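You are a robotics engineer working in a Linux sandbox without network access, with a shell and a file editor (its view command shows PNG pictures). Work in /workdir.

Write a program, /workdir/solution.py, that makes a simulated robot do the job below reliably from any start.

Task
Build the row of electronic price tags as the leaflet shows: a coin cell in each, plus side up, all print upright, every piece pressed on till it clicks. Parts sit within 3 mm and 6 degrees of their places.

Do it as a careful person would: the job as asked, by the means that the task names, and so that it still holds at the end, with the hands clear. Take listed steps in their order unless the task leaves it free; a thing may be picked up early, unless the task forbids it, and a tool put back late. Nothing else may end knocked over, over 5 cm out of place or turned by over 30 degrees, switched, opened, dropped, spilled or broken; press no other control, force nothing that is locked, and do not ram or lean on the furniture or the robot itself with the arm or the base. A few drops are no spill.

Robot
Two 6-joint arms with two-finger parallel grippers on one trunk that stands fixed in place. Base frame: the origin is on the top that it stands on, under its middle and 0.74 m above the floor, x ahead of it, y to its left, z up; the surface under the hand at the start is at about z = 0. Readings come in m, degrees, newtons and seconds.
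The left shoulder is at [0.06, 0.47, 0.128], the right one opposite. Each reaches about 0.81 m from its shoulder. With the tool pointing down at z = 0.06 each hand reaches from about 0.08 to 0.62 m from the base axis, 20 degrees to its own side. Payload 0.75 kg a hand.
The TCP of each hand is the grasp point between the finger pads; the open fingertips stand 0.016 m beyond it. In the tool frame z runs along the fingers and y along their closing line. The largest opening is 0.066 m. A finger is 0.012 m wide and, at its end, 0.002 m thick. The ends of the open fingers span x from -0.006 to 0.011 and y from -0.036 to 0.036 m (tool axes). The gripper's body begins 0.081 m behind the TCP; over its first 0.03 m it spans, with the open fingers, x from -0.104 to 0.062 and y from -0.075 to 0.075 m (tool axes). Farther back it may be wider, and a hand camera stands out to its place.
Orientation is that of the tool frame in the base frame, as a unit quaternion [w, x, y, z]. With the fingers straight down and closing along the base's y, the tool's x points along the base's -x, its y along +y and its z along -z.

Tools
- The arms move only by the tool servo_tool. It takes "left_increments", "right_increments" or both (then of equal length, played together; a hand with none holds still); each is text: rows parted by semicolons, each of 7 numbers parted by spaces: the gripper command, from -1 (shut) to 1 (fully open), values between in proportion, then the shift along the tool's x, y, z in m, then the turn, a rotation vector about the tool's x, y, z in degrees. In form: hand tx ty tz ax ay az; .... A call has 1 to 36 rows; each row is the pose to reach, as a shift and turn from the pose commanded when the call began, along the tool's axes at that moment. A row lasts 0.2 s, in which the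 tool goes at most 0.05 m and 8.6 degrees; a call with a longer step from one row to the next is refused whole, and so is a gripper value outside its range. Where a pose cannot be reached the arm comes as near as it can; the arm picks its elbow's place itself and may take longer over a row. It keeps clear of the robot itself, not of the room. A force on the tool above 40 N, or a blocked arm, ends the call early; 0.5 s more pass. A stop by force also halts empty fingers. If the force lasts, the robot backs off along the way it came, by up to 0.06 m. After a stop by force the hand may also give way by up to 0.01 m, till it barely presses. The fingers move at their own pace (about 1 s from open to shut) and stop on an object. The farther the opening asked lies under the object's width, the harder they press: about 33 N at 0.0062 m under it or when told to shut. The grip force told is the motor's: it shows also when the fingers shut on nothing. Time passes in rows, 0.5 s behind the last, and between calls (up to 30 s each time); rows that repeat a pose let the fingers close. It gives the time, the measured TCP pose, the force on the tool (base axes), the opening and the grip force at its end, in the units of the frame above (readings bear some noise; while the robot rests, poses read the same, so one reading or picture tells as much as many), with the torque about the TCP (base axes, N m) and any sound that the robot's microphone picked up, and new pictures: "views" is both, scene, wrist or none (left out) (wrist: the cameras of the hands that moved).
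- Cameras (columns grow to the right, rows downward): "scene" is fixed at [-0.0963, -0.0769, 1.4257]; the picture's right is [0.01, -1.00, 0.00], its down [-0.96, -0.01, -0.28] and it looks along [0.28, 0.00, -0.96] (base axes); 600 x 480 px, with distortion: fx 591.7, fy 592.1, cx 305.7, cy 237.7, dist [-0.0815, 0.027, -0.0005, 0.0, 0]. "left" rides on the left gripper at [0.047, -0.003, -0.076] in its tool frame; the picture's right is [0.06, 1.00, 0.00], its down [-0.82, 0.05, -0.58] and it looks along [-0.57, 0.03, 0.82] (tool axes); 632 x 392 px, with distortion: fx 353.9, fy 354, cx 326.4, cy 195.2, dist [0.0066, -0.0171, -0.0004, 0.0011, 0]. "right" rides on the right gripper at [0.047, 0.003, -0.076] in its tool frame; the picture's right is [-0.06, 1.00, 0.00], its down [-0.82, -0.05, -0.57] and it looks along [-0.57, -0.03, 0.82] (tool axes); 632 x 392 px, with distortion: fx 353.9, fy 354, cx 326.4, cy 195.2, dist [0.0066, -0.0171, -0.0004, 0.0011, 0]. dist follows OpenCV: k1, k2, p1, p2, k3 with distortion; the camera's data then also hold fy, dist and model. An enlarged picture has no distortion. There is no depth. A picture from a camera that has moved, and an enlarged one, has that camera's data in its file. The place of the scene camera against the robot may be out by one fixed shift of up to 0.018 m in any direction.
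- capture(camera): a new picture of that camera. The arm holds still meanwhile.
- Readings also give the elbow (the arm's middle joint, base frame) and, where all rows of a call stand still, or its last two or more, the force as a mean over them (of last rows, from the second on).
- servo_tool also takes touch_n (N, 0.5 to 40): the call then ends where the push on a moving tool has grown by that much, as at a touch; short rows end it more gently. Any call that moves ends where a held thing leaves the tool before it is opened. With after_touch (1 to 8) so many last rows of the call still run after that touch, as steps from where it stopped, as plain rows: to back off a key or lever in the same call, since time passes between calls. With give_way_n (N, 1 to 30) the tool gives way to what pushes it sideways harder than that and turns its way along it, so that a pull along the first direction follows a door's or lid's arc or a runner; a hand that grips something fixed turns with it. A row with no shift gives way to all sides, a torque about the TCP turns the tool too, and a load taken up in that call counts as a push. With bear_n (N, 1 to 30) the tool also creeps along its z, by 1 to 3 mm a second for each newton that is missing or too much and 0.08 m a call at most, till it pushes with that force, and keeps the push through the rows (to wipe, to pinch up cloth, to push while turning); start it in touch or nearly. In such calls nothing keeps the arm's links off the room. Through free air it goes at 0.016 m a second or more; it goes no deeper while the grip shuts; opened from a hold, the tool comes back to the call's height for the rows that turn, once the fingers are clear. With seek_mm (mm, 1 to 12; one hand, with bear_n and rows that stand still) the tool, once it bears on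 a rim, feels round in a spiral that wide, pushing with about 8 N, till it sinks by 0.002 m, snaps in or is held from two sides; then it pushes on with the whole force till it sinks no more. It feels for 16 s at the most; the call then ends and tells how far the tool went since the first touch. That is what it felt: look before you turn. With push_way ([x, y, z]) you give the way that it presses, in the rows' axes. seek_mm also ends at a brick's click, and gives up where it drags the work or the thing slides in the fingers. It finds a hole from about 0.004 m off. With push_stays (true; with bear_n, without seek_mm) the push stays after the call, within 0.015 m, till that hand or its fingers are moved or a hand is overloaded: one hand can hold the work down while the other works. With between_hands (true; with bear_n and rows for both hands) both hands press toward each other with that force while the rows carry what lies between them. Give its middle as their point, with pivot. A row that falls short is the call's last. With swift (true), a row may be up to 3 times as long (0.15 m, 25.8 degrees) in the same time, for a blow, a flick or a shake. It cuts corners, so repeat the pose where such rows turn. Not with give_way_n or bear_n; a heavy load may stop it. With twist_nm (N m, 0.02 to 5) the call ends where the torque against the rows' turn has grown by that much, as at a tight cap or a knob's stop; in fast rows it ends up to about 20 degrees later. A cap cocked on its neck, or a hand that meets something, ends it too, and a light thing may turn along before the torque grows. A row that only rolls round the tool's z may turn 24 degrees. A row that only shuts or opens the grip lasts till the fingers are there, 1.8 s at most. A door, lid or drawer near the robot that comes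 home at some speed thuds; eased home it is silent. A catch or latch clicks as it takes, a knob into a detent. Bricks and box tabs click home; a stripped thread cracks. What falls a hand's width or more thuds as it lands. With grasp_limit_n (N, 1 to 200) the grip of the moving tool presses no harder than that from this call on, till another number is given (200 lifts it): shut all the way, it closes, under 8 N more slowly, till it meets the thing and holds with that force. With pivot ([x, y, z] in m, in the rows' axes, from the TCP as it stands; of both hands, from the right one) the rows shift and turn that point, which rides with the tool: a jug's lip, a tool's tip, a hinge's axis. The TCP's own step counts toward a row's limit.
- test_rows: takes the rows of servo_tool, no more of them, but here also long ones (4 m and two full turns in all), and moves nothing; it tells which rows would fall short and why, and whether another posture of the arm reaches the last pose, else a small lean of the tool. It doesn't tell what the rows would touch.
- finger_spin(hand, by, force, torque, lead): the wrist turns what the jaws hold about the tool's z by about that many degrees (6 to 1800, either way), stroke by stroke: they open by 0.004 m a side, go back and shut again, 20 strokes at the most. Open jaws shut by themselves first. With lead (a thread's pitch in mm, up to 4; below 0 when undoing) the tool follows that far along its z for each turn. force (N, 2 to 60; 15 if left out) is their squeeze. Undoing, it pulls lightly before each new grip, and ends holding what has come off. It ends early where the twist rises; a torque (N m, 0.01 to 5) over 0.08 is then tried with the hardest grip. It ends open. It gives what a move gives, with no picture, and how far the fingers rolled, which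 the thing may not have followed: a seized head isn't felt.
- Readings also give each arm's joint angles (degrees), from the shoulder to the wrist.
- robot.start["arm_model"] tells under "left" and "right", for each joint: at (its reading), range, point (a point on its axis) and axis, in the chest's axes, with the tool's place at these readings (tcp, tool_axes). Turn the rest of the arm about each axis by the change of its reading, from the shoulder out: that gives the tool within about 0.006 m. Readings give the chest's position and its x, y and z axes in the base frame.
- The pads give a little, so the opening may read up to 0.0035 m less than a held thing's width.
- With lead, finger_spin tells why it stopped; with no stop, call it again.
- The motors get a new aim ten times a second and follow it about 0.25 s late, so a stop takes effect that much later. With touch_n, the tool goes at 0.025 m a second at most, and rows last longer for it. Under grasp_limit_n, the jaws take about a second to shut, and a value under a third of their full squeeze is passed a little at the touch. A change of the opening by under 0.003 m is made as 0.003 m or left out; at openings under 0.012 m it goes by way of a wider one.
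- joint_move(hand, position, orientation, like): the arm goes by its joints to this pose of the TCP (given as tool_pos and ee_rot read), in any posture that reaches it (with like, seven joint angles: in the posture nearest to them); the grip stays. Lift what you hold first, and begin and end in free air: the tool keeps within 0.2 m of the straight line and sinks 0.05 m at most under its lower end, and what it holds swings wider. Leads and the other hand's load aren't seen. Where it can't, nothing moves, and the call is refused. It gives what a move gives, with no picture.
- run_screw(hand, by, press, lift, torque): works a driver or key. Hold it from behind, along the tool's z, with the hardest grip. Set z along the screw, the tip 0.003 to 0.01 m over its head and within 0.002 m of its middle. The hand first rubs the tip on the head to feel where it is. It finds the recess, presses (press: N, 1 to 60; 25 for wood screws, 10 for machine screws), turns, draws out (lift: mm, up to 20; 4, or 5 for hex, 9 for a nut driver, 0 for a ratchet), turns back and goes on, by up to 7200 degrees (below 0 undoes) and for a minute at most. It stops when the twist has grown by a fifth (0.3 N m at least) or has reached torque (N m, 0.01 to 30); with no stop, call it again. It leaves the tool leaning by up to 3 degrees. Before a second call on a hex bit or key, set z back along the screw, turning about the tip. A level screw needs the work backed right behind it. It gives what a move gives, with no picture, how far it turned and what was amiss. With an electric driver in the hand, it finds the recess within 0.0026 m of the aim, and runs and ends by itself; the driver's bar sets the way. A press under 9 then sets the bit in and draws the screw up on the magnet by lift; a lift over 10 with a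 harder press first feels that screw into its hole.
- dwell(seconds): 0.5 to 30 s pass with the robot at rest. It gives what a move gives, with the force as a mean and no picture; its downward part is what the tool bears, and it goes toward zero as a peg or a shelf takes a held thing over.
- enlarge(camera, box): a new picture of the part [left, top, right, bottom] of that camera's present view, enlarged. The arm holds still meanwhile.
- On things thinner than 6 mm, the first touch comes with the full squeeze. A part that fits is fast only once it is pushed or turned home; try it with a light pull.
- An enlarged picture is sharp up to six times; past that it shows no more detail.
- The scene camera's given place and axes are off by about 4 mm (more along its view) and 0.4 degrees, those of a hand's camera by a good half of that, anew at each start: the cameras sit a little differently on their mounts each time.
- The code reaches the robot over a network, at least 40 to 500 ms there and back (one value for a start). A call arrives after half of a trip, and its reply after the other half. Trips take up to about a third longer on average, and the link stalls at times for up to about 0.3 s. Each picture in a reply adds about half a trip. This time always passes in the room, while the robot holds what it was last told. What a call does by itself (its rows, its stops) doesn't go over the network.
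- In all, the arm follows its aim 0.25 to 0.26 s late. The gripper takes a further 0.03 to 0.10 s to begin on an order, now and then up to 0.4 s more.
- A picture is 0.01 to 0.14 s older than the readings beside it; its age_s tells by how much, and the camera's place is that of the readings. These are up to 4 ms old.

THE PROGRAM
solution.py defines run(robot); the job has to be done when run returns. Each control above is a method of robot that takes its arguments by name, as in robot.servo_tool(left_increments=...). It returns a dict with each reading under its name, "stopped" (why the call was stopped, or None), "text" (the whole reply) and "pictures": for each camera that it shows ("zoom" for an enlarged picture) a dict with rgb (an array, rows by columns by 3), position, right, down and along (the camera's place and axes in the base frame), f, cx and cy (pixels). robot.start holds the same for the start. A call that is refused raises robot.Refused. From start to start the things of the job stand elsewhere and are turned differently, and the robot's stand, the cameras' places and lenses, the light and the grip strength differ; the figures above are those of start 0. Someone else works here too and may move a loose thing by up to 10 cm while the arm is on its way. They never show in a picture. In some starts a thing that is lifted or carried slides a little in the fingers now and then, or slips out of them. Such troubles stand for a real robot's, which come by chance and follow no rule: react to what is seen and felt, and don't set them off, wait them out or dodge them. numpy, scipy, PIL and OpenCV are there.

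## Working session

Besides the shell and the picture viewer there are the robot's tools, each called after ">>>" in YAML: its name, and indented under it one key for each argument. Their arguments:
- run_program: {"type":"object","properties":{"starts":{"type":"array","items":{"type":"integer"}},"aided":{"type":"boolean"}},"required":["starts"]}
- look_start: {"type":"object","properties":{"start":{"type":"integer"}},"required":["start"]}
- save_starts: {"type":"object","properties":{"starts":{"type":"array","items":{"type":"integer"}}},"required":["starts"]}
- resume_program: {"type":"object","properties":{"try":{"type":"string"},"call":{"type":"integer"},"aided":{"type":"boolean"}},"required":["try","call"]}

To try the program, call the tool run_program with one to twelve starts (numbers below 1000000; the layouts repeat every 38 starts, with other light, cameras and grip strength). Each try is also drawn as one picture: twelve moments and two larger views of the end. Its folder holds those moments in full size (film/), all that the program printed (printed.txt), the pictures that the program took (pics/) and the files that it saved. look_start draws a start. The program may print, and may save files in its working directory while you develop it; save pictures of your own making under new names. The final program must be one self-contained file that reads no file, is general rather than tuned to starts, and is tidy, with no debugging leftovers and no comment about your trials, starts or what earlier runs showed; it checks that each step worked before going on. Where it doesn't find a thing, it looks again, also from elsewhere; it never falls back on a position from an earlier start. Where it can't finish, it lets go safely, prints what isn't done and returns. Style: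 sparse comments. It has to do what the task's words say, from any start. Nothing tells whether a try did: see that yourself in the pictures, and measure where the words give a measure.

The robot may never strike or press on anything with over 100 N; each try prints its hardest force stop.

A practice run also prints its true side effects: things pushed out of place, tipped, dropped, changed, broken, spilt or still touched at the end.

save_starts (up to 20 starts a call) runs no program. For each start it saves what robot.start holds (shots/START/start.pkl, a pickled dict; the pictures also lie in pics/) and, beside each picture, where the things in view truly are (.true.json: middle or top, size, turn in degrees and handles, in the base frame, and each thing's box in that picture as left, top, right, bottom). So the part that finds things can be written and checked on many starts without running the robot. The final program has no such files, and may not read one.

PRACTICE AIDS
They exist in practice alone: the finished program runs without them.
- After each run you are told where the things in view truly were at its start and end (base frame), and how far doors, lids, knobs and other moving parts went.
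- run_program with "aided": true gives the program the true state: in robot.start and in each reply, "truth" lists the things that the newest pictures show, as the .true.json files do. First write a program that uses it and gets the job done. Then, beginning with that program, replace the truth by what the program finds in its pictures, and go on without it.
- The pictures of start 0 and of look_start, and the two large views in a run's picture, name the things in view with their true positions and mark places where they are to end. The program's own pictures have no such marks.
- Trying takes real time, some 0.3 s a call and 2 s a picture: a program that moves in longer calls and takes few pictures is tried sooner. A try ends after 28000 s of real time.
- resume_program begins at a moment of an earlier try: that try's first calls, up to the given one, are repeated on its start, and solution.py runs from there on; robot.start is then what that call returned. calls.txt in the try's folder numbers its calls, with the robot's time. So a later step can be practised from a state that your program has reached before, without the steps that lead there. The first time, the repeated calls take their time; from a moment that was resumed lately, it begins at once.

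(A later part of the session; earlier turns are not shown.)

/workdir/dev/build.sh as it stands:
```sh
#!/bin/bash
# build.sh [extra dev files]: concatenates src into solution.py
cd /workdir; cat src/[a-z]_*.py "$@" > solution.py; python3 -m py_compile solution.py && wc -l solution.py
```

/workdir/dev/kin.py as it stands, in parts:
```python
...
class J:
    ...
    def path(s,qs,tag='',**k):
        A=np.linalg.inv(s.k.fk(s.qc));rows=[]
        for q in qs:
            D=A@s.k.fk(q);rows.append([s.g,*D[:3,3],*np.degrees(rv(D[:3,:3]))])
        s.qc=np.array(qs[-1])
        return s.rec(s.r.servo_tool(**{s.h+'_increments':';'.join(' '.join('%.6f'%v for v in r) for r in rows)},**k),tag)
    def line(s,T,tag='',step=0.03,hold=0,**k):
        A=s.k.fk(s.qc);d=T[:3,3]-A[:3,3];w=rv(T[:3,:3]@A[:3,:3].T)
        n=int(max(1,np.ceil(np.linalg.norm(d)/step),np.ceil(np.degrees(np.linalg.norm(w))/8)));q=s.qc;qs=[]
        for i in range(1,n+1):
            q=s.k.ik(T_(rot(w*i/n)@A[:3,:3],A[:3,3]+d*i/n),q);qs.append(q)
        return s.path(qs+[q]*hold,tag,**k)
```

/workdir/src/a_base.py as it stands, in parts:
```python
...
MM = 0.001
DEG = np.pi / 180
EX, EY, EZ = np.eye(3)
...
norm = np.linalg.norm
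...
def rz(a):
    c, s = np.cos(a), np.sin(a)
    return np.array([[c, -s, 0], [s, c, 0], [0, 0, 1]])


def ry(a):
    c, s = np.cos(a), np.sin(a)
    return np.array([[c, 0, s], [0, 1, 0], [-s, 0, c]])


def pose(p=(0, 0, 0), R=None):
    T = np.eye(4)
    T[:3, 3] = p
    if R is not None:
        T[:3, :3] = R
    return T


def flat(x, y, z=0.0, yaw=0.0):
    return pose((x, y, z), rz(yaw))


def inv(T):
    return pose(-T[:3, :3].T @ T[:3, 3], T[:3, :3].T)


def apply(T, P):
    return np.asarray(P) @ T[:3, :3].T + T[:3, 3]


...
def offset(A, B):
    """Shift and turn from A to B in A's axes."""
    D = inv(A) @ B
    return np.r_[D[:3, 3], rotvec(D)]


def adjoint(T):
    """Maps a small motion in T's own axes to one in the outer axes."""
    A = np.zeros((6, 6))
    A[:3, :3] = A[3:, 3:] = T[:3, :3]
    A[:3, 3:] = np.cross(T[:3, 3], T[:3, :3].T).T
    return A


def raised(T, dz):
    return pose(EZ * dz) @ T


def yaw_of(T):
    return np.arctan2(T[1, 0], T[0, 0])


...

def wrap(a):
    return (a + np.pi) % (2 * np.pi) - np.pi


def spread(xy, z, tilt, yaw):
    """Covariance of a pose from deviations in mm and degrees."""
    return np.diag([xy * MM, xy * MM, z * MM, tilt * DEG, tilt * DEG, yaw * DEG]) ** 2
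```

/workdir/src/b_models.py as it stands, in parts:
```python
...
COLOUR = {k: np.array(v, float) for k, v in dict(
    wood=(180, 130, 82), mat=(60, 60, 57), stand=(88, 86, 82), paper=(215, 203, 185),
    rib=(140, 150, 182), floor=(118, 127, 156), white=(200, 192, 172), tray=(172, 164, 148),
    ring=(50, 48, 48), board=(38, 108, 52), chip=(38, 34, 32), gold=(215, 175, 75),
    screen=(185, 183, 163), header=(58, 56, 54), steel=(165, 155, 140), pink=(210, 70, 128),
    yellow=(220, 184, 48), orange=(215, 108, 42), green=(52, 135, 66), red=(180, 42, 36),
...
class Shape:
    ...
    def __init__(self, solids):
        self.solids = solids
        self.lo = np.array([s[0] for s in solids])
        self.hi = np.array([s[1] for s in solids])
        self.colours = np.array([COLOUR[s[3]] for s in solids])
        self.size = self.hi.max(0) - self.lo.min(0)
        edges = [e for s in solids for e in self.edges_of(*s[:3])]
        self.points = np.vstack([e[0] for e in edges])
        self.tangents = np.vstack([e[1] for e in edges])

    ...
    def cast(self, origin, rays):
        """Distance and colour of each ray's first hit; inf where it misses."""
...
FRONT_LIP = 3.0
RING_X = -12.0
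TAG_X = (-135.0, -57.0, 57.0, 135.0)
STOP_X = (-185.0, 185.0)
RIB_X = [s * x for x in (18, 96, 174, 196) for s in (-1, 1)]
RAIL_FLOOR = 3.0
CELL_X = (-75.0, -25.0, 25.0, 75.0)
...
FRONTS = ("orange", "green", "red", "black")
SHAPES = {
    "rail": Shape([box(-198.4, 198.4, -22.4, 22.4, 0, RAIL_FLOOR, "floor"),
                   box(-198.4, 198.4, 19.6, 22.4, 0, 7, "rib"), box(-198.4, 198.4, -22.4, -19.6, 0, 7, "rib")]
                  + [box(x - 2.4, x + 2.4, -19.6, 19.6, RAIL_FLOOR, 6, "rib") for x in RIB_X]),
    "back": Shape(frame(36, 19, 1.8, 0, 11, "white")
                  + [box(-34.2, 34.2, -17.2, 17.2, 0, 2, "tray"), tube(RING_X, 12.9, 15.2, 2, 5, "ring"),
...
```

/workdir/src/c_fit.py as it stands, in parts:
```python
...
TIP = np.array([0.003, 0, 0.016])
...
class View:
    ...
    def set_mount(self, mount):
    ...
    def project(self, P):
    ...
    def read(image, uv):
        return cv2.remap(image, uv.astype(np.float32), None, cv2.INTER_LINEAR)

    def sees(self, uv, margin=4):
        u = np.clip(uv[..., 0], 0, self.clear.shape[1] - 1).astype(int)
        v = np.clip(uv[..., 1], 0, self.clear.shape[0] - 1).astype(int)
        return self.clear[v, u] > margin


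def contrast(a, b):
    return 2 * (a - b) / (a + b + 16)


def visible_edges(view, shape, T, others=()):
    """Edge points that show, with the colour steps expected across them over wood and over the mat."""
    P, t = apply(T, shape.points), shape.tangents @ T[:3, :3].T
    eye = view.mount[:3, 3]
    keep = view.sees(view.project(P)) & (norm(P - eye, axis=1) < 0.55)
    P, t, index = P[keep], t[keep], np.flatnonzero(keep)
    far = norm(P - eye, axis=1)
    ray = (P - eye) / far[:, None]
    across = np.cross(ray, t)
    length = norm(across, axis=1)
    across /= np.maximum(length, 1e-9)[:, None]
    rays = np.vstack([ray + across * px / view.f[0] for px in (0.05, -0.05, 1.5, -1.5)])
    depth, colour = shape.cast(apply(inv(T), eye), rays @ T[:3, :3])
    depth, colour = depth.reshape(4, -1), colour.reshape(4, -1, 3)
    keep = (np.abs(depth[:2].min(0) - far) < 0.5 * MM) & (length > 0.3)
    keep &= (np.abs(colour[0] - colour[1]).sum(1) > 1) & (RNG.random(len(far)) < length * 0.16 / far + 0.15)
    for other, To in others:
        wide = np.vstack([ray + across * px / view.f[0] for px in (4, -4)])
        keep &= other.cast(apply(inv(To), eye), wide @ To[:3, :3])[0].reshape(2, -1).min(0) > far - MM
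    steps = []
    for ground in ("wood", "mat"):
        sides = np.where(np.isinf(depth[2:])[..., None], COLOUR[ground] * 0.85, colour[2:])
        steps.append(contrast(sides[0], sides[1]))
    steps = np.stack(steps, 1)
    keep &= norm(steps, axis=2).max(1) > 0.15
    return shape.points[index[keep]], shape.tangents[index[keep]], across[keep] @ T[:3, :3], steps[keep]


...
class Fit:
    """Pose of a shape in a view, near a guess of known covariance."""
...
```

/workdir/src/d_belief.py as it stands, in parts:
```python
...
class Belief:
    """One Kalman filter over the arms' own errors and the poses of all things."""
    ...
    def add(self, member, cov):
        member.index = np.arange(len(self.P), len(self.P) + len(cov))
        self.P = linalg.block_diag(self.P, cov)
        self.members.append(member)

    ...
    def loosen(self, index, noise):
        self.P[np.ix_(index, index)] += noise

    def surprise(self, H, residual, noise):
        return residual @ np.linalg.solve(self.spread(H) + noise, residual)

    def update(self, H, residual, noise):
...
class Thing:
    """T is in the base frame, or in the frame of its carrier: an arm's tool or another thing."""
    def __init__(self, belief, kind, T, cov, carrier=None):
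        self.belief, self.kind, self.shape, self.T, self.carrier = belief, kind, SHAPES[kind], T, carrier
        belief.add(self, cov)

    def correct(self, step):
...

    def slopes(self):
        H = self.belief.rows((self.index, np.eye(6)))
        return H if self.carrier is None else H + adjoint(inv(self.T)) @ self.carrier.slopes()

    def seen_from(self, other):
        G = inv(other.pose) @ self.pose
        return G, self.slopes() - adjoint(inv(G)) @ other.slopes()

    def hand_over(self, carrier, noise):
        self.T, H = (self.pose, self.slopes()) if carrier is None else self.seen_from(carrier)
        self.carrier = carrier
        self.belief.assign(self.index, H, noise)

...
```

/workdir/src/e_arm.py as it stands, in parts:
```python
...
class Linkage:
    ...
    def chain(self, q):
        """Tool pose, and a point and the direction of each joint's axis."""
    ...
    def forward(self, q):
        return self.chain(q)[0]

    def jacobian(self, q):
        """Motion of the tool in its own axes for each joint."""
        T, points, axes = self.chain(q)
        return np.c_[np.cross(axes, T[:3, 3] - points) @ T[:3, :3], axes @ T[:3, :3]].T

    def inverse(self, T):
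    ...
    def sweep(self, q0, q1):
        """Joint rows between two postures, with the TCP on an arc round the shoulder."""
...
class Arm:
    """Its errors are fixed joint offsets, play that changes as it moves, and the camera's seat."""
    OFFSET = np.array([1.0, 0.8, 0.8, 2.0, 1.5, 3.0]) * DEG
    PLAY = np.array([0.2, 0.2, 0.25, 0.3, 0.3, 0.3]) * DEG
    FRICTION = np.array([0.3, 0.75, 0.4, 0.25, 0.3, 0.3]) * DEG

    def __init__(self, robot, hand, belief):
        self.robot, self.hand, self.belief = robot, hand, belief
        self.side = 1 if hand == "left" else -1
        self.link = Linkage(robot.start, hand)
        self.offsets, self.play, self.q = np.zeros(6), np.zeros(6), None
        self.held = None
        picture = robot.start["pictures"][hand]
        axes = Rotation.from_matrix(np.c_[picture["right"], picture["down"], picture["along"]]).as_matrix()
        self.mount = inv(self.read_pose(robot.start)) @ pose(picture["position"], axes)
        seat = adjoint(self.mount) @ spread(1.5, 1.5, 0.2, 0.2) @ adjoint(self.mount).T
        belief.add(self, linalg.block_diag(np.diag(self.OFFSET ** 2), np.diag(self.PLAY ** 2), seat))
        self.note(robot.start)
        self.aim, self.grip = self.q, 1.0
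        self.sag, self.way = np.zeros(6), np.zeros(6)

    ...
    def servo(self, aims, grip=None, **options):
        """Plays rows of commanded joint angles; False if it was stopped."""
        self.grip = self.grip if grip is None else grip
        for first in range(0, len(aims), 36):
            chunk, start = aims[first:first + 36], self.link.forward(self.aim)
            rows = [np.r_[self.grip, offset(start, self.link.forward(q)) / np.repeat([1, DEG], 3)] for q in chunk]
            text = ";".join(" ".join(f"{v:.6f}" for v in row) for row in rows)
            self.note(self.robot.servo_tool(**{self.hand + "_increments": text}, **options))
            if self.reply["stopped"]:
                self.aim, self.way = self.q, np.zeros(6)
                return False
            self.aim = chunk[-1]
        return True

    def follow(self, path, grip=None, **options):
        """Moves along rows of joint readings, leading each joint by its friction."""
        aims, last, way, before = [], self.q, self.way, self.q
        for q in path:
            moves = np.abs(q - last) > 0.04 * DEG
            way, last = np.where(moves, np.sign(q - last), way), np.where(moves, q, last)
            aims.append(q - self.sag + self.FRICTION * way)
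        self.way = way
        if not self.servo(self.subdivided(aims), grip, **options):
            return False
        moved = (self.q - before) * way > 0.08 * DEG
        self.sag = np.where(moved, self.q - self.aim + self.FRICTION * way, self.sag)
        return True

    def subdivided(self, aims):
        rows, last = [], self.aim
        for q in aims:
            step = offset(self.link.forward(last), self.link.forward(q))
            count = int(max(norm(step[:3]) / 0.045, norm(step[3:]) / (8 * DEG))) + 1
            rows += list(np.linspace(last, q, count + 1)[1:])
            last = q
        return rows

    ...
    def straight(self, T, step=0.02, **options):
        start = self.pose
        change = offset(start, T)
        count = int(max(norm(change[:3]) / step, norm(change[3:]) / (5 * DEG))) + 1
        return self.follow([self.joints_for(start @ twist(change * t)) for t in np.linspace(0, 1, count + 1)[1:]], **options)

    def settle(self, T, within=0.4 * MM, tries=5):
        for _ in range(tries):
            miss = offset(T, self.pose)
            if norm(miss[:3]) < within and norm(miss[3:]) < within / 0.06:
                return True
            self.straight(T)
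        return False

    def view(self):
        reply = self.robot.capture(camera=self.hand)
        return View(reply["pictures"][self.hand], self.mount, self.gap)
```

```bash
cd /workdir; python3 - <<'E'
s=open('src/b_models.py').read()
s=s.replace("RAIL_FLOOR = 3.0","RAIL_FLOOR = 4.0").replace("RAIL_FLOOR, 6, \"rib\"","RAIL_FLOOR, 7, \"rib\"")
open('src/b_models.py','w').write(s)

s=open('src/c_fit.py').read()
old=s[s.index("    for other, To in others:"):s.index("    steps = np.stack(steps, 1)")]
new='''    P, index, across, ray, far = P[keep], index[keep], across[keep], ray[keep], far[keep]
    depth, colour, keep = depth[2:, keep], colour[2:, keep], np.ones(len(P), bool)
    rays = np.vstack([ray + across * px / view.f[0] for px in (1.5, -1.5, 4, -4)])
    for other, To in others:
        hit, tint = other.cast(apply(inv(To), eye), rays @ To[:3, :3])
        hit, tint = hit.reshape(4, -1), tint.reshape(4, -1, 3)
        keep &= hit[2:].min(0) > far - 2.5 * MM
        colour, depth = np.where((hit[:2] < depth)[..., None], tint[:2], colour), np.minimum(depth, hit[:2])
    steps = []
    for ground in ("wood", "mat"):
        sides = np.where(np.isinf(depth)[..., None], COLOUR[ground] * 0.85, colour)
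        steps.append(contrast(sides[0], sides[1]))
'''
s=s.replace(old,new)
open('src/c_fit.py','w').write(s)

s=open('src/e_arm.py').read()
s=s.replace("FRICTION = np.array([0.3, 0.75, 0.4, 0.25, 0.3, 0.3]) * DEG","FRICTION = np.array([0.27, 0.7, 0.35, 0.12, 0.15, 0.22]) * DEG\n    STIFFNESS = np.array([30, 130, 150, 25, 40, 12.0])")
s=s.replace("self.sag, self.way = np.zeros(6), np.zeros(6)","self.lag = np.array([self.FRICTION, -self.FRICTION]) + np.array([0, 0.2, 0.55, 0, -0.1, 0]) * DEG")
s=s.replace("self.aim, self.way = self.q, np.zeros(6)","self.aim = self.q")
old=s[s.index("    def follow(self"):s.index("    def subdivided")]
new='''    def aim_for(self, q, way=0):
        """The command that brings the joints to q against weight and friction, moving that way."""
        reach = norm((self.link.chain(q)[1][3] - self.link.shoulder)[:2])
        return q - self.lag.mean(0) + way * (self.lag[0] - self.lag[1]) / 2 - np.eye(6)[1] * 1.9 * DEG * reach

    def follow(self, path, grip=None):
        """Moves along rows of joint readings."""
        aims, slack, way, before = [], self.q, np.zeros(6), self.q
        for q in path:
            slack = np.clip(slack, q - 0.1 * DEG, q + 0.1 * DEG)
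            way = (q - slack) / (0.1 * DEG)
            aims.append(self.aim_for(q, way))
        if not self.servo(self.subdivided(aims + [aims[-1], self.aim_for(path[-1])]), grip):
            return False
        miss = np.clip(self.q - path[-1], -0.7 * DEG, 0.7 * DEG)
        if not self.touching:
            self.lag += 0.3 * miss * np.array([way < -0.9, way > 0.9]) * (np.abs(self.q - before) > 0.05 * DEG)
        return True

    def push(self, q, force):
        """Leans on what lies under the tool with about this force (base axes), from the posture q."""
        torque = self.link.jacobian(q)[:3].T @ (self.link.forward(q)[:3, :3].T @ force)
        aim = self.aim_for(q, np.clip(torque, -1, 1)) + torque / self.STIFFNESS
        return self.servo(self.subdivided(list(np.linspace(self.aim, aim, 6)[1:]) + [aim] * 3))

    def set_gap(self, gap):
        return self.servo([self.aim], grip=float(np.clip(gap / 0.033 - 1, -1, 1)))

    def heard(self, *words):
        return any(word in line for line in self.reply["text"].splitlines() if line.startswith("heard") for word in words)

'''
s=s.replace(old,new)
s=s.replace("self.held = None","self.held, self.touching = None, False")
old=s[s.index("    def settle(self"):s.index("    def view(self")]
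s=s.replace(old,'')
open('src/e_arm.py','w').write(s)
E
cat > src/f_room.py <<'E'


# ---------------------------------------------------------------- keeping clear of the room

MAP_STEP = 0.004
MAP_X, MAP_Y = np.arange(-0.12, 0.8, MAP_STEP), np.arange(-0.8, 0.8, MAP_STEP)
BOARD_TOP, BOARD_SLOPE = 0.265, np.tan(18 * DEG)
# Balls round the gripper: centre in the tool frame, and radius.
GRIPPER = np.array([(x, y, z, r) for z in (-0.09, -0.12) for x, y, r in (
    (-0.094, 0.02, 0.01), (-0.094, -0.02, 0.01), (-0.06, 0, 0.025), (0.052, 0.02, 0.012), (0.052, -0.02, 0.012),
    (0, 0.06, 0.02), (0, -0.06, 0.02))] + [(0.005, y, -0.02, 0.01) for y in (-0.045, 0.045)] + [(0, 0, -0.16, 0.045)])


class Room:
    """Boards that lean back behind the work, side walls, the mast and the arms' bases."""

    def __init__(self, shoulders):
        self.shoulders = shoulders
        self.front = np.full(len(MAP_Y), 0.36)
        self.sides = [shoulders[1][1] - 0.15, shoulders[0][1] + 0.15]
        self.bare = np.zeros((len(MAP_X), len(MAP_Y)), bool)

    def clearance(self, arm, q):
        T, points, _ = arm.link.chain(q)
        shoulder, elbow, wrist = points[[0, 2, 3]]
        corner = shoulder + rz(q[0]) @ ry(q[1])[:, 2] * arm.link.upper * np.cos(arm.link.crank)
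        x, y, z = np.vstack([apply(T, GRIPPER[:, :3]), wrist, (2 * wrist + elbow) / 3, corner]).T
        radius = np.r_[GRIPPER[:, 3], 0.045, 0.04, 0.04]
        board = np.maximum((np.interp(y, MAP_Y, self.front) + z * BOARD_SLOPE - x) * 0.95, z - BOARD_TOP)
        room = np.min([board, y - self.sides[0], self.sides[1] - y, np.hypot(x, y) - 0.025], axis=0) - radius
        hand = slice(len(GRIPPER))
        base = np.hypot(x[hand] - shoulder[0], y[hand] - shoulder[1]) - 0.075 - radius[hand]
        return min(room.min(), base.min(), (z - radius)[:14].min() - 0.015)

    def ease(self, arm, T):
        """How well the tool can work at T: 0 at best, below -3 not at all."""
        q = arm.link.inverse(T)
        margin = np.minimum(q - arm.link.LOW, arm.link.HIGH - q).min()
        if margin < 7 * DEG or abs(q[3]) > 80 * DEG or abs(q[0]) > 120 * DEG:
            return -9.0
        return -max(0, 1 - self.clearance(arm, q) / 0.03) * 2 - max(0, 1 - (q[2] / DEG - 23) / 22)

    def route(self, arm, goal):
        """Joint rows to the goal, by way of points nearer the base where the direct sweep is tight."""
        link, start, best = arm.link, arm.q + arm.error, None

        def drawn(q, by):
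            T = link.forward(q)
            out = (T[:3, 3] - link.shoulder) * (1, 1, 0)
            T[:3, 3] += out * (np.clip(0.31, norm(out) - by, norm(out) + by) / norm(out) - 1)
            return link.inverse(T)

        enough = min(0.025, self.clearance(arm, start) - 0.002, self.clearance(arm, goal) - 0.002)
        for first, last in ((0, 0), (0.05, 0), (0, 0.05), (0.06, 0.06), (0.12, 0.03), (0.03, 0.12), (0.12, 0.12), (0.3, 0.3)):
            vias = [start] + [drawn(q, by) for q, by in ((start, first), (goal, last)) if by] + [goal]
            rows = [q for a, b in zip(vias, vias[1:]) for q in link.sweep(a, b)]
            room = min(self.clearance(arm, q) for q in rows)
            if best is None or room > best[0] + 0.002:
                best = room, rows
            if room > enough:
                break
        return [q - arm.error for q in best[1]]
E
cat > src/h_job.py <<'E'


# ---------------------------------------------------------------- the job

TRAVEL = 0.05
HALF_TURN = flat(0, 0, 0, np.pi)
# Per kind: width between the pads, fingertips' height above the part's bottom, depth of its seat (mm).
HANDLING = {"back": (38, 5.5, 3), "cell": (24.5, 1.5, 3), "flag": (38, 7, 3), "stop": (38, 7, 3),
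            **{colour: (38, 4, 3) for colour in FRONTS}}


def trace(*words):
    pass


def grasps(kind):
    """Tool poses in the part's frame, each with its drawback."""
    height = HANDLING[kind][1] * MM
    ahead = 6 * MM if SHAPES[kind].size[0] > 0.05 else 0
    turns, leans = ((0.5, 1.5), (0,)) if kind == "cell" else ((0, 1), (0, 10, -10, 20, -20))
    for turn in turns:
        for lean in leans:
            G = flat(0, 0, height, turn * np.pi) @ pose((-ahead, 0, 0), ry(np.pi + lean * DEG)) @ pose(-TIP)
            yield G, abs(lean) / 25


class Job:
    def __init__(self, robot):
        self.robot, self.belief = robot, Belief()
        self.arms = [Arm(robot, hand, self.belief) for hand in ("left", "right")]
        self.room = Room([arm.link.shoulder for arm in self.arms])
        self.things, self.rail, self.active = [], None, None

    # ---- looking

    def measure(self, arm, view, thing, widen=None):
        """Fits the thing where it is expected and learns from it; None if it isn't seen there."""
        G, H = thing.seen_from(arm)
        H = H - adjoint(inv(G)) @ self.belief.rows((arm.index[12:], np.eye(6)))
        view.set_mount(arm.mount)
        to_tool, eye = inv(arm.pose), arm.mount[:3, 3]
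        others = [(other.shape, to_tool @ other.pose) for other in self.things if other is not thing and (
            other is arm.held or other.near(thing.pose[:3, 3] if thing.kind != "rail" else arm.pose[:3, 3], 0.06 + 0.12 * (thing.kind == "rail")))]
        cov = 2 * self.belief.spread(H) + spread(0.7, 0.7, 0.7, 0.7 if thing.kind != "rail" else 0.2)
        fit = Fit(view, thing.shape, G, cov if widen is None else cov + widen, others)
        if fit.quality < 0.55 or fit.count < 30:
            trace("   lost", thing.kind, round(fit.quality, 2), fit.count)
            return None
        ray = fit.middle - apply(inv(fit.T), eye)
        noise = fit.cov + spread(0.15, 0.15, 0.4, 0.15)
        noise[:3, :3] += np.outer(ray, ray) * (norm(ray) / view.f[0] / min(thing.shape.size.max(), 0.07)) ** 2
        residual = offset(G, fit.T) + fit.rest
        fit.surprise = self.belief.surprise(H, residual, noise)
        trace("   see", thing.kind, round(fit.quality, 2), fit.count, offset(G, fit.T), round(fit.surprise))
        if fit.surprise > 25:
            self.belief.loosen(thing.index, 3 * np.diag(offset(G, fit.T) ** 2) + spread(1, 0.5, 0.5, 1))
        self.belief.update(H, residual, noise)
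        return fit

    def look(self, arm):
        view = arm.view()
        to_tool, fits = inv(arm.pose), {}
        if arm.held:
            self.belief.loosen(arm.held.index, spread(0.3, 0.3, 0.5, 0.2))
        eye = apply(arm.pose, arm.mount[:3, 3])
        for thing in sorted(self.things, key=lambda t: (t is not arm.held, norm(t.pose[:3, 3] - eye))):
            P = apply(to_tool @ thing.pose, thing.shape.points[::7])
            shown = view.sees(view.project(P)) & (norm(P - arm.mount[:3, 3], axis=1) < 0.25)
            if shown.mean() > (0.1 if thing.kind == "rail" else 0.4) and not thing.covered:
                fits[thing] = self.measure(arm, view, thing)
        return fits

    # ---- moving

    def travel(self, arm, T):
        low = TRAVEL + 0.02 - arm.pose[2, 3]
        if low > 0.01:
            arm.straight(raised(arm.pose, low))
        arm.follow(self.room.route(arm, arm.link.inverse(raised(T, max(0, TRAVEL + 0.02 - T[2, 3])))))

    def rest(self, arm):
        self.travel(arm, pose(arm.link.shoulder * (1, 1, 0) + (0.22, 0, 0.12), ry(np.pi)))

    def use(self, arm):
        if self.active not in (None, arm):
            self.rest(self.active)
        self.active = arm

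    # ---- planning

    def ease(self, arm, T):
        return min(self.room.ease(arm, T), self.room.ease(arm, raised(T, TRAVEL)))

    def options(self, kind, poses):
        """(score, arm, grasp, pose) for each way to hold the part at one of these poses."""
        return [(self.ease(arm, T @ G) - cost / 2, arm, G, T) for arm in self.arms for G, cost in grasps(kind) for T in poses]

    def direct(self, thing, seats):
        count = len(seats)
        picks, puts = self.options(thing.kind, [thing.pose]), self.options(thing.kind, seats)
        return max(((picks[i // count][0] + score, arm, G, i % count) for i, (score, arm, G, _) in enumerate(puts)), key=first)

    def relay(self, thing, seats):
        """An arm, a grasp and a bare spot from which the part can be taken on to its seat."""
        picks = self.options(thing.kind, [thing.pose])
        puts = [max(group, key=first) for group in zip(*(self.options(thing.kind, [seat]) for seat in seats))]
        picks, puts = ([o for o in group if o[0] > max(group, key=first)[0] - 0.7] for group in (picks, puts))
        bare = self.room.bare.copy()
        for other in self.things:
            if other is not thing:
                corners = apply(other.pose, other.shape.corners)[:, 1::-1]
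                cv2.fillConvexPoly(bare.view(np.uint8), np.int32((corners - (MAP_Y[0], MAP_X[0])) / MAP_STEP), 0)
        space = ndimage.distance_transform_edt(bare) * MAP_STEP
        reach = thing.shape.size[0] / 2 - 0.008
        outline = np.array([(-reach, 0, 0), (reach, 0, 0), (0, 0.02, 0), (0, -0.02, 0)])
        spots = []
        for x in np.arange(0.06, 0.46, 0.02):
            for y in np.arange(-0.36, 0.37, 0.02):
                far = max(min(norm(o[1].link.shoulder[:2] - (x, y)) for o in group) for group in (picks, puts))
                for yaw in np.arange(6) * np.pi / 6 if far < 0.62 and np.hypot(x, y) > 0.12 else ():
                    i, j = ((apply(flat(x, y, 0, yaw), outline)[:, :2] - (MAP_X[0], MAP_Y[0])) / MAP_STEP).astype(int).T
                    spots.append((-max(0, 0.04 - space[i, j].min()) * 100 - max(0, far - 0.5) * 8, x, y, yaw))
        best = (-np.inf,)
        for merit, x, y, yaw in sorted(spots, reverse=True)[:150]:
            for spot in flat(x, y, 0, yaw), flat(x, y, 0, yaw + np.pi):
                if merit + max(picks, key=first)[0] + max(puts, key=first)[0] < best[0] + 0.05:
                    return best
                there = max(((score + self.ease(arm, spot @ G), arm, G) for score, arm, G, _ in picks), key=first)
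                onward = max(score + self.ease(arm, spot @ G) for score, arm, G, _ in puts)
                if merit + there[0] + onward > best[0]:
                    best = (merit + there[0] + onward, there[1], there[2], spot)
        return best

    # ---- handling

    def pick(self, arm, thing, G):
        width = HANDLING[thing.kind][0] * MM
        self.use(arm)
        arm.grip = (width + (0.012 if thing.kind == "cell" else 0.016)) / 0.033 - 1
        self.travel(arm, raised(thing.pose @ G, TRAVEL))
        for height in (0.018, 0):
            self.look(arm)
            arm.straight(raised(thing.pose @ G, height), step=0.008)
        for _ in range(5):
            self.look(arm)
            miss = offset(thing.pose, arm.pose @ inv(G))
            trace("pick miss", thing.kind, miss)
            if abs(miss[2]) < 0.9 * MM and norm(miss[:2]) < 2.2 * MM:
                break
            arm.straight(thing.pose @ G)
        arm.set_gap(0)
        trace("shut", arm.gap)
        thing.hand_over(arm, spread(1.5, 0.7, 2, 2))
        arm.held = thing
        arm.straight(raised(arm.pose, 0.035))
        self.look(arm)
        trace("held", offset(inv(G), thing.T))
        return True

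    def release(self, arm, carrier):
        thing, arm.held = arm.held, None
        thing.hand_over(carrier, spread(0.7, 0.7, 1, 1))
        arm.set_gap(arm.gap + (0.006 if thing.kind == "cell" else 0.012))
        arm.straight(raised(arm.pose, 0.02), step=0.007)
        arm.touching = False

    def put_down(self, arm, spot):
        thing = arm.held
        self.travel(arm, raised(spot @ inv(thing.T), TRAVEL))
        self.look(arm)
        arm.straight(raised(spot @ inv(thing.T), 0.008), step=0.01)
        arm.touching = True
        arm.straight(raised(spot @ inv(thing.T), -0.0015), step=0.003)
        self.release(arm, None)
        self.look(arm)

    def press(self, arm, base, forces):
        q, heard = arm.q, False
        for force in forces:
            arm.push(q, -force * base.pose[:3, 2])
            trace("push", force, arm.reply.get(arm.hand + "_mean force"), arm.reply["stopped"], [l for l in arm.reply["text"].splitlines() if l.startswith("heard")], offset(arm.link.forward(q), arm.link.forward(arm.q)))
            heard = arm.heard("snap", "click")
            if heard:
                break
        arm.push(q, -2 * EZ)
        self.belief.loosen(self.rail.index, spread(1.5, 0.2, 0.2, 0.4))
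        return heard

    def insert(self, arm, base, seat):
        thing = arm.held
        depth = HANDLING[thing.kind][2] * MM

        def goal(height):
            return base.pose @ raised(seat, height) @ inv(thing.T)

        def error():
            self.look(arm)
            return offset(base.pose @ seat, thing.pose)

        self.travel(arm, goal(0.04))
        error()
        arm.straight(goal(depth + 0.012), step=0.01)
        error()
        for attempt in range(6):
            arm.straight(goal(depth + 0.003))
            trace("hover", thing.kind, error())
            arm.touching = True
            arm.straight(goal(0), step=0.002)
            arm.push(arm.q, -4 * EZ)
            self.belief.loosen(self.rail.index, spread(0.5, 0.1, 0.1, 0.15))
            miss = error()
            trace("down", thing.kind, miss)
            if miss[2] < depth - 0.7 * MM:
                break
        clicked = self.press(arm, base, (10, 15, 20, 25, 30) if thing.kind != "cell" else (8,))
        trace("pressed", thing.kind, clicked, error())
        self.release(arm, base)
        trace("left", thing.kind, error())
        if not clicked:
            self.poke(arm, thing, base)
            trace("poked", thing.kind, error())

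    def poke(self, arm, thing, base):
        G = inv(thing.pose) @ arm.pose
        top = 5 * MM if thing.kind == "back" else thing.shape.size[2]
        G[:3, 3] += (0, 0, top) - apply(G, TIP)
        arm.set_gap(0.006)
        arm.straight(raised(thing.pose @ G, 0.004))
        arm.touching = True
        arm.straight(thing.pose @ G, step=0.002)
        clicked = self.press(arm, base, (5, 10, 15, 20, 25, 30))
        arm.straight(raised(arm.pose, 0.025), step=0.007, grip=0.6)
        arm.touching = False
        return clicked

    def fit_all(self, kinds, places):
        """Seats a loose part of these kinds at each (kind, base, seat), the easiest first."""
        seated = []
        while places:
            plans = []
            for place in places:
                kind, base, seat = place
                seats = [seat, seat @ HALF_TURN] if kind == "stop" else [seat]
                for thing in self.things:
                    if thing.kind == kind and thing.carrier is None:
                        plans.append((*self.direct(thing, [base.pose @ s for s in seats]), thing, place, seats))
            score, arm, G, which, thing, place, seats = max(plans, key=lambda p: p[0] + 0.3 * (p[1] is self.active))
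            trace("PLAN", thing.kind, thing.pose[:3, 3].round(3), place[2][0, 3], arm.hand, round(score, 2))
            if score < -2:
                other = self.relay(thing, [place[1].pose @ s for s in seats])
                trace("RELAY", round(other[0], 2), other[1].hand, other[3][:3, 3])
                if other[0] > score + 0.5:
                    self.pick(other[1], thing, other[2])
                    self.put_down(other[1], other[3])
                    continue
            self.pick(arm, thing, G)
            self.insert(arm, place[1], seats[which])
            places = [p for p in places if p is not place]
            seated.append((place[2][0, 3], thing))
        return [thing for _, thing in sorted(seated, key=first)]

    def build(self):
        def slot(x):
            return flat(x * MM, 0, RAIL_FLOOR * MM)

        backs = self.fit_all(0, [("back", self.rail, slot(x)) for x in TAG_X])
        self.fit_all(0, [("cell", back, flat(RING_X * MM, 0, CELL_SEAT * MM)) for back in backs])
        self.fit_all(0, [(kind, back, flat(0, 0, FRONT_SEAT * MM)) for kind, back in zip(FRONTS, backs)])
        self.fit_all(0, [("flag", self.rail, slot(0))])
        self.fit_all(0, [("stop", self.rail, slot(x)) for x in STOP_X])
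        self.rest(self.active)
E
python3 - <<'E'
s=open('/workdir/src/a_base.py').read()
s=s.replace("def wrap(a):","def first(items):\n    return items[0]\n\n\ndef wrap(a):")
open('/workdir/src/a_base.py','w').write(s)
s=open('/workdir/src/b_models.py').read()
s=s.replace("RING_X = -12.0","RING_X = -12.0\nCELL_SEAT, FRONT_SEAT = 2.0, 8.0")
s=s.replace("        self.size = self.hi.max(0) - self.lo.min(0)\n","        self.size = self.hi.max(0) - self.lo.min(0)\n        self.corners = np.array([(-1, -1, 0), (1, -1, 0), (1, 1, 0), (-1, 1, 0)]) * self.size / 2\n")
open('/workdir/src/b_models.py','w').write(s)
s=open('/workdir/src/d_belief.py').read()
s=s.replace("        belief.add(self, cov)\n","        self.covered = False\n        belief.add(self, cov)\n")
s=s.replace("    def slopes(self):",'''    def near(self, point, distance):
        return norm(np.maximum(np.abs(apply(inv(self.pose), point)) - self.shape.size / 2, 0)[:2]) < distance

    def slopes(self):''')
open('/workdir/src/d_belief.py','w').write(s)
E
cat > dev/log.py <<'E'


KIND={'tag rail':'rail','coin cell':'cell','end stop':'stop','tag back':'back','sale flag':'flag','noodle sauce tag front':'orange','pickled greens tag front':'green','stock powder tag front':'red','table salt tag front':'black'}
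def trueT(t): return flat(t['centre'][0],t['centre'][1],t['foot_top_z'][0],t['yaw']*DEG)
np.set_printoptions(suppress=True,linewidth=200)
LOG=open('log.txt','w');CALLS=[0,0,0]
def trace(*a):
    a=[np.r_[x[:3]/MM,x[3:]/DEG].round(1) if isinstance(x,np.ndarray) and x.shape==(6,) else x for x in a]
    print('%4d %4.0f p%d'%tuple(CALLS),*a,file=LOG,flush=True)
E
cat > dev/rec.py <<'E'


import pickle as _pk
class _Rec:
    def __init__(s,robot):
        s._r=robot;s.start=robot.start;s.Refused=robot.Refused;s._n=0;s._f=None;s._put('start',{},robot.start)
    def _put(s,name,k,r):
        r=dict(r);CALLS[0]+=name!='start';CALLS[1]=r.get('time_s',CALLS[1])
        if r.get('pictures'):
            CALLS[2]+=name!='start'
            r['pictures']={c:{**p,'rgb':cv2.imencode('.jpg',p['rgb'],[cv2.IMWRITE_JPEG_QUALITY,97,cv2.IMWRITE_JPEG_SAMPLING_FACTOR,cv2.IMWRITE_JPEG_SAMPLING_FACTOR_444])[1]} for c,p in r['pictures'].items()}
        s.note(name,k,r)
        odd=[l for l in r.get('text','').splitlines() if not l.startswith(('left_','right_','chest','time','left joints','right joints','truth'))]
        if name not in('start','capture') and(odd or r.get('stopped')):trace('!!',name,r.get('stopped'),' / '.join(odd)[:400])
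    def note(s,name,k,r=None):
        if s._f is None or s._f.tell()>30e6:
            s._f=open('rec%02d.pkl'%s._n,'wb');s._n+=1
        _pk.dump((name,k,r),s._f);s._f.flush()
    def __getattr__(s,name):
        def f(**k):
            r=getattr(s._r,name)(**k);s._put(name,k,r);return r
        return f
_view=Arm.view
def _v(a):
    v=_view(a);NOTE('state',dict(hand=a.hand,pose=a.pose,mount=a.mount,gap=a.gap,things=[(m.kind,m.pose,m.carrier is a,m.covered,id(m)) for m in a.belief.members if isinstance(m,Thing)]));return v
Arm.view=_v
_run=run
def run(robot):
    global NOTE
    r=_Rec(robot);NOTE=r.note
    _run(r)
E
cat > dev/x3.py <<'E'
def run(robot):
    j=Job(robot)
    j.things=[Thing(j.belief,KIND[t['name']],trueT(t),spread(.5,.3,.3+t['tilt'],.4)) for t in robot.start['truth'] if t['name'] in KIND]
    j.rail=[t for t in j.things if t.kind=='rail'][0]
    if yaw_of(j.rail.T)>0:j.rail.T=j.rail.T@HALF_TURN
    j.room.front[:]=.5;j.room.bare[:]=True;j.room.bare[MAP_X>j.rail.T[0,3]-.06]=False
    c=np.array([t.T[:3,3] for t in j.things if t.kind=='cell']);j.room.bare[np.ix_(abs(MAP_X-c[:,0].mean())<.035,abs(MAP_Y-c[:,1].mean())<.11)]=False
    for a in j.arms:
        T=pose([.28,a.side*.47,.25],ry(np.pi));q=Rotation.from_matrix(T[:3,:3]).as_quat()
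        a.note(robot.joint_move(hand=a.hand,position=list(T[:3,3]),orientation=[q[3],*q[:3]]));a.aim=a.link.inverse(T)
    j.build()
E
dev/build.sh dev/log.py dev/x3.py dev/rec.py
```

```text
1031 solution.py
```

>>> run_program:
  starts: [0]
  aided: true

```text
start 0: the program ran to its end; ended at 1168 s after 779 calls; force stops 53, the hardest at 53 N; side effects: none; picture: runs/012_start0/film.png
truly, at the start (base frame, m): tag rail middle [0.383, -0.052, 0.007], turned -92.0 degrees; coin cell middle [0.261, 0.078, 0.016], turned -85.0 degrees; coin cell middle [0.266, 0.028, 0.016], turned -85.0 degrees; coin cell middle [0.27, -0.022, 0.016], turned -85.0 degrees; coin cell middle [0.274, -0.071, 0.016], turned -85.0 degrees; end stop middle [0.173, 0.005, 0.008], turned -115.0 degrees; tag back middle [0.428, 0.277, 0.006], turned -83.0 degrees; noodle sauce tag front middle [0.255, -0.454, 0.005], turned 165.0 degrees; tag back middle [0.118, 0.196, 0.006], turned 153.0 degrees; pickled greens tag front middle [0.234, -0.349, 0.005], turned 151.0 degrees; sale flag middle [0.255, -0.266, 0.008], turned 105.0 degrees; tag back middle [0.274, 0.255, 0.006], turned -49.0 degrees; stock powder tag front middle [0.446, -0.45, 0.005], turned 175.0 degrees; tag back middle [0.128, 0.31, 0.006], turned -36.0 degrees; table salt tag front middle [0.141, -0.194, 0.005], turned 8.0 degrees; end stop middle [0.287, -0.137, 0.008], turned 32.0 degrees
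truly, at the end (base frame, m): tag rail middle [0.312, 0.186, 0.009], turned -26.0 degrees; coin cell middle [0.319, 0.115, 0.011], turned -93.0 degrees; coin cell middle [0.342, 0.012, 0.023], turned -82.0 degrees; end stop middle [0.367, -0.238, 0.011], turned -91.0 degrees; tag back middle [0.429, 0.278, 0.006], turned -83.0 degrees; noodle sauce tag front middle [0.372, 0.086, 0.008], turned -92.0 degrees; tag back middle [0.191, 0.246, 0.012], turned -26.0 degrees; pickled greens tag front middle [0.377, 0.008, 0.008], turned -91.0 degrees; sale flag middle [0.373, -0.052, 0.011], turned -91.0 degrees; tag back middle [0.429, 0.284, 0.017], turned -80.0 degrees; stock powder tag front middle [0.375, -0.114, 0.008], turned -92.0 degrees; tag back middle [0.433, 0.127, 0.018], turned -27.0 degrees; table salt tag front middle [0.371, -0.186, 0.012], turned -91.0 degrees; end stop middle [0.373, 0.165, 0.018], turned 84.0 degrees; price tag chart middle [0.627, -0.26, 0.133], turned -90.0 degrees; slotted block middle [0.355, 0.85, 0.01], turned -90.0 degrees
```

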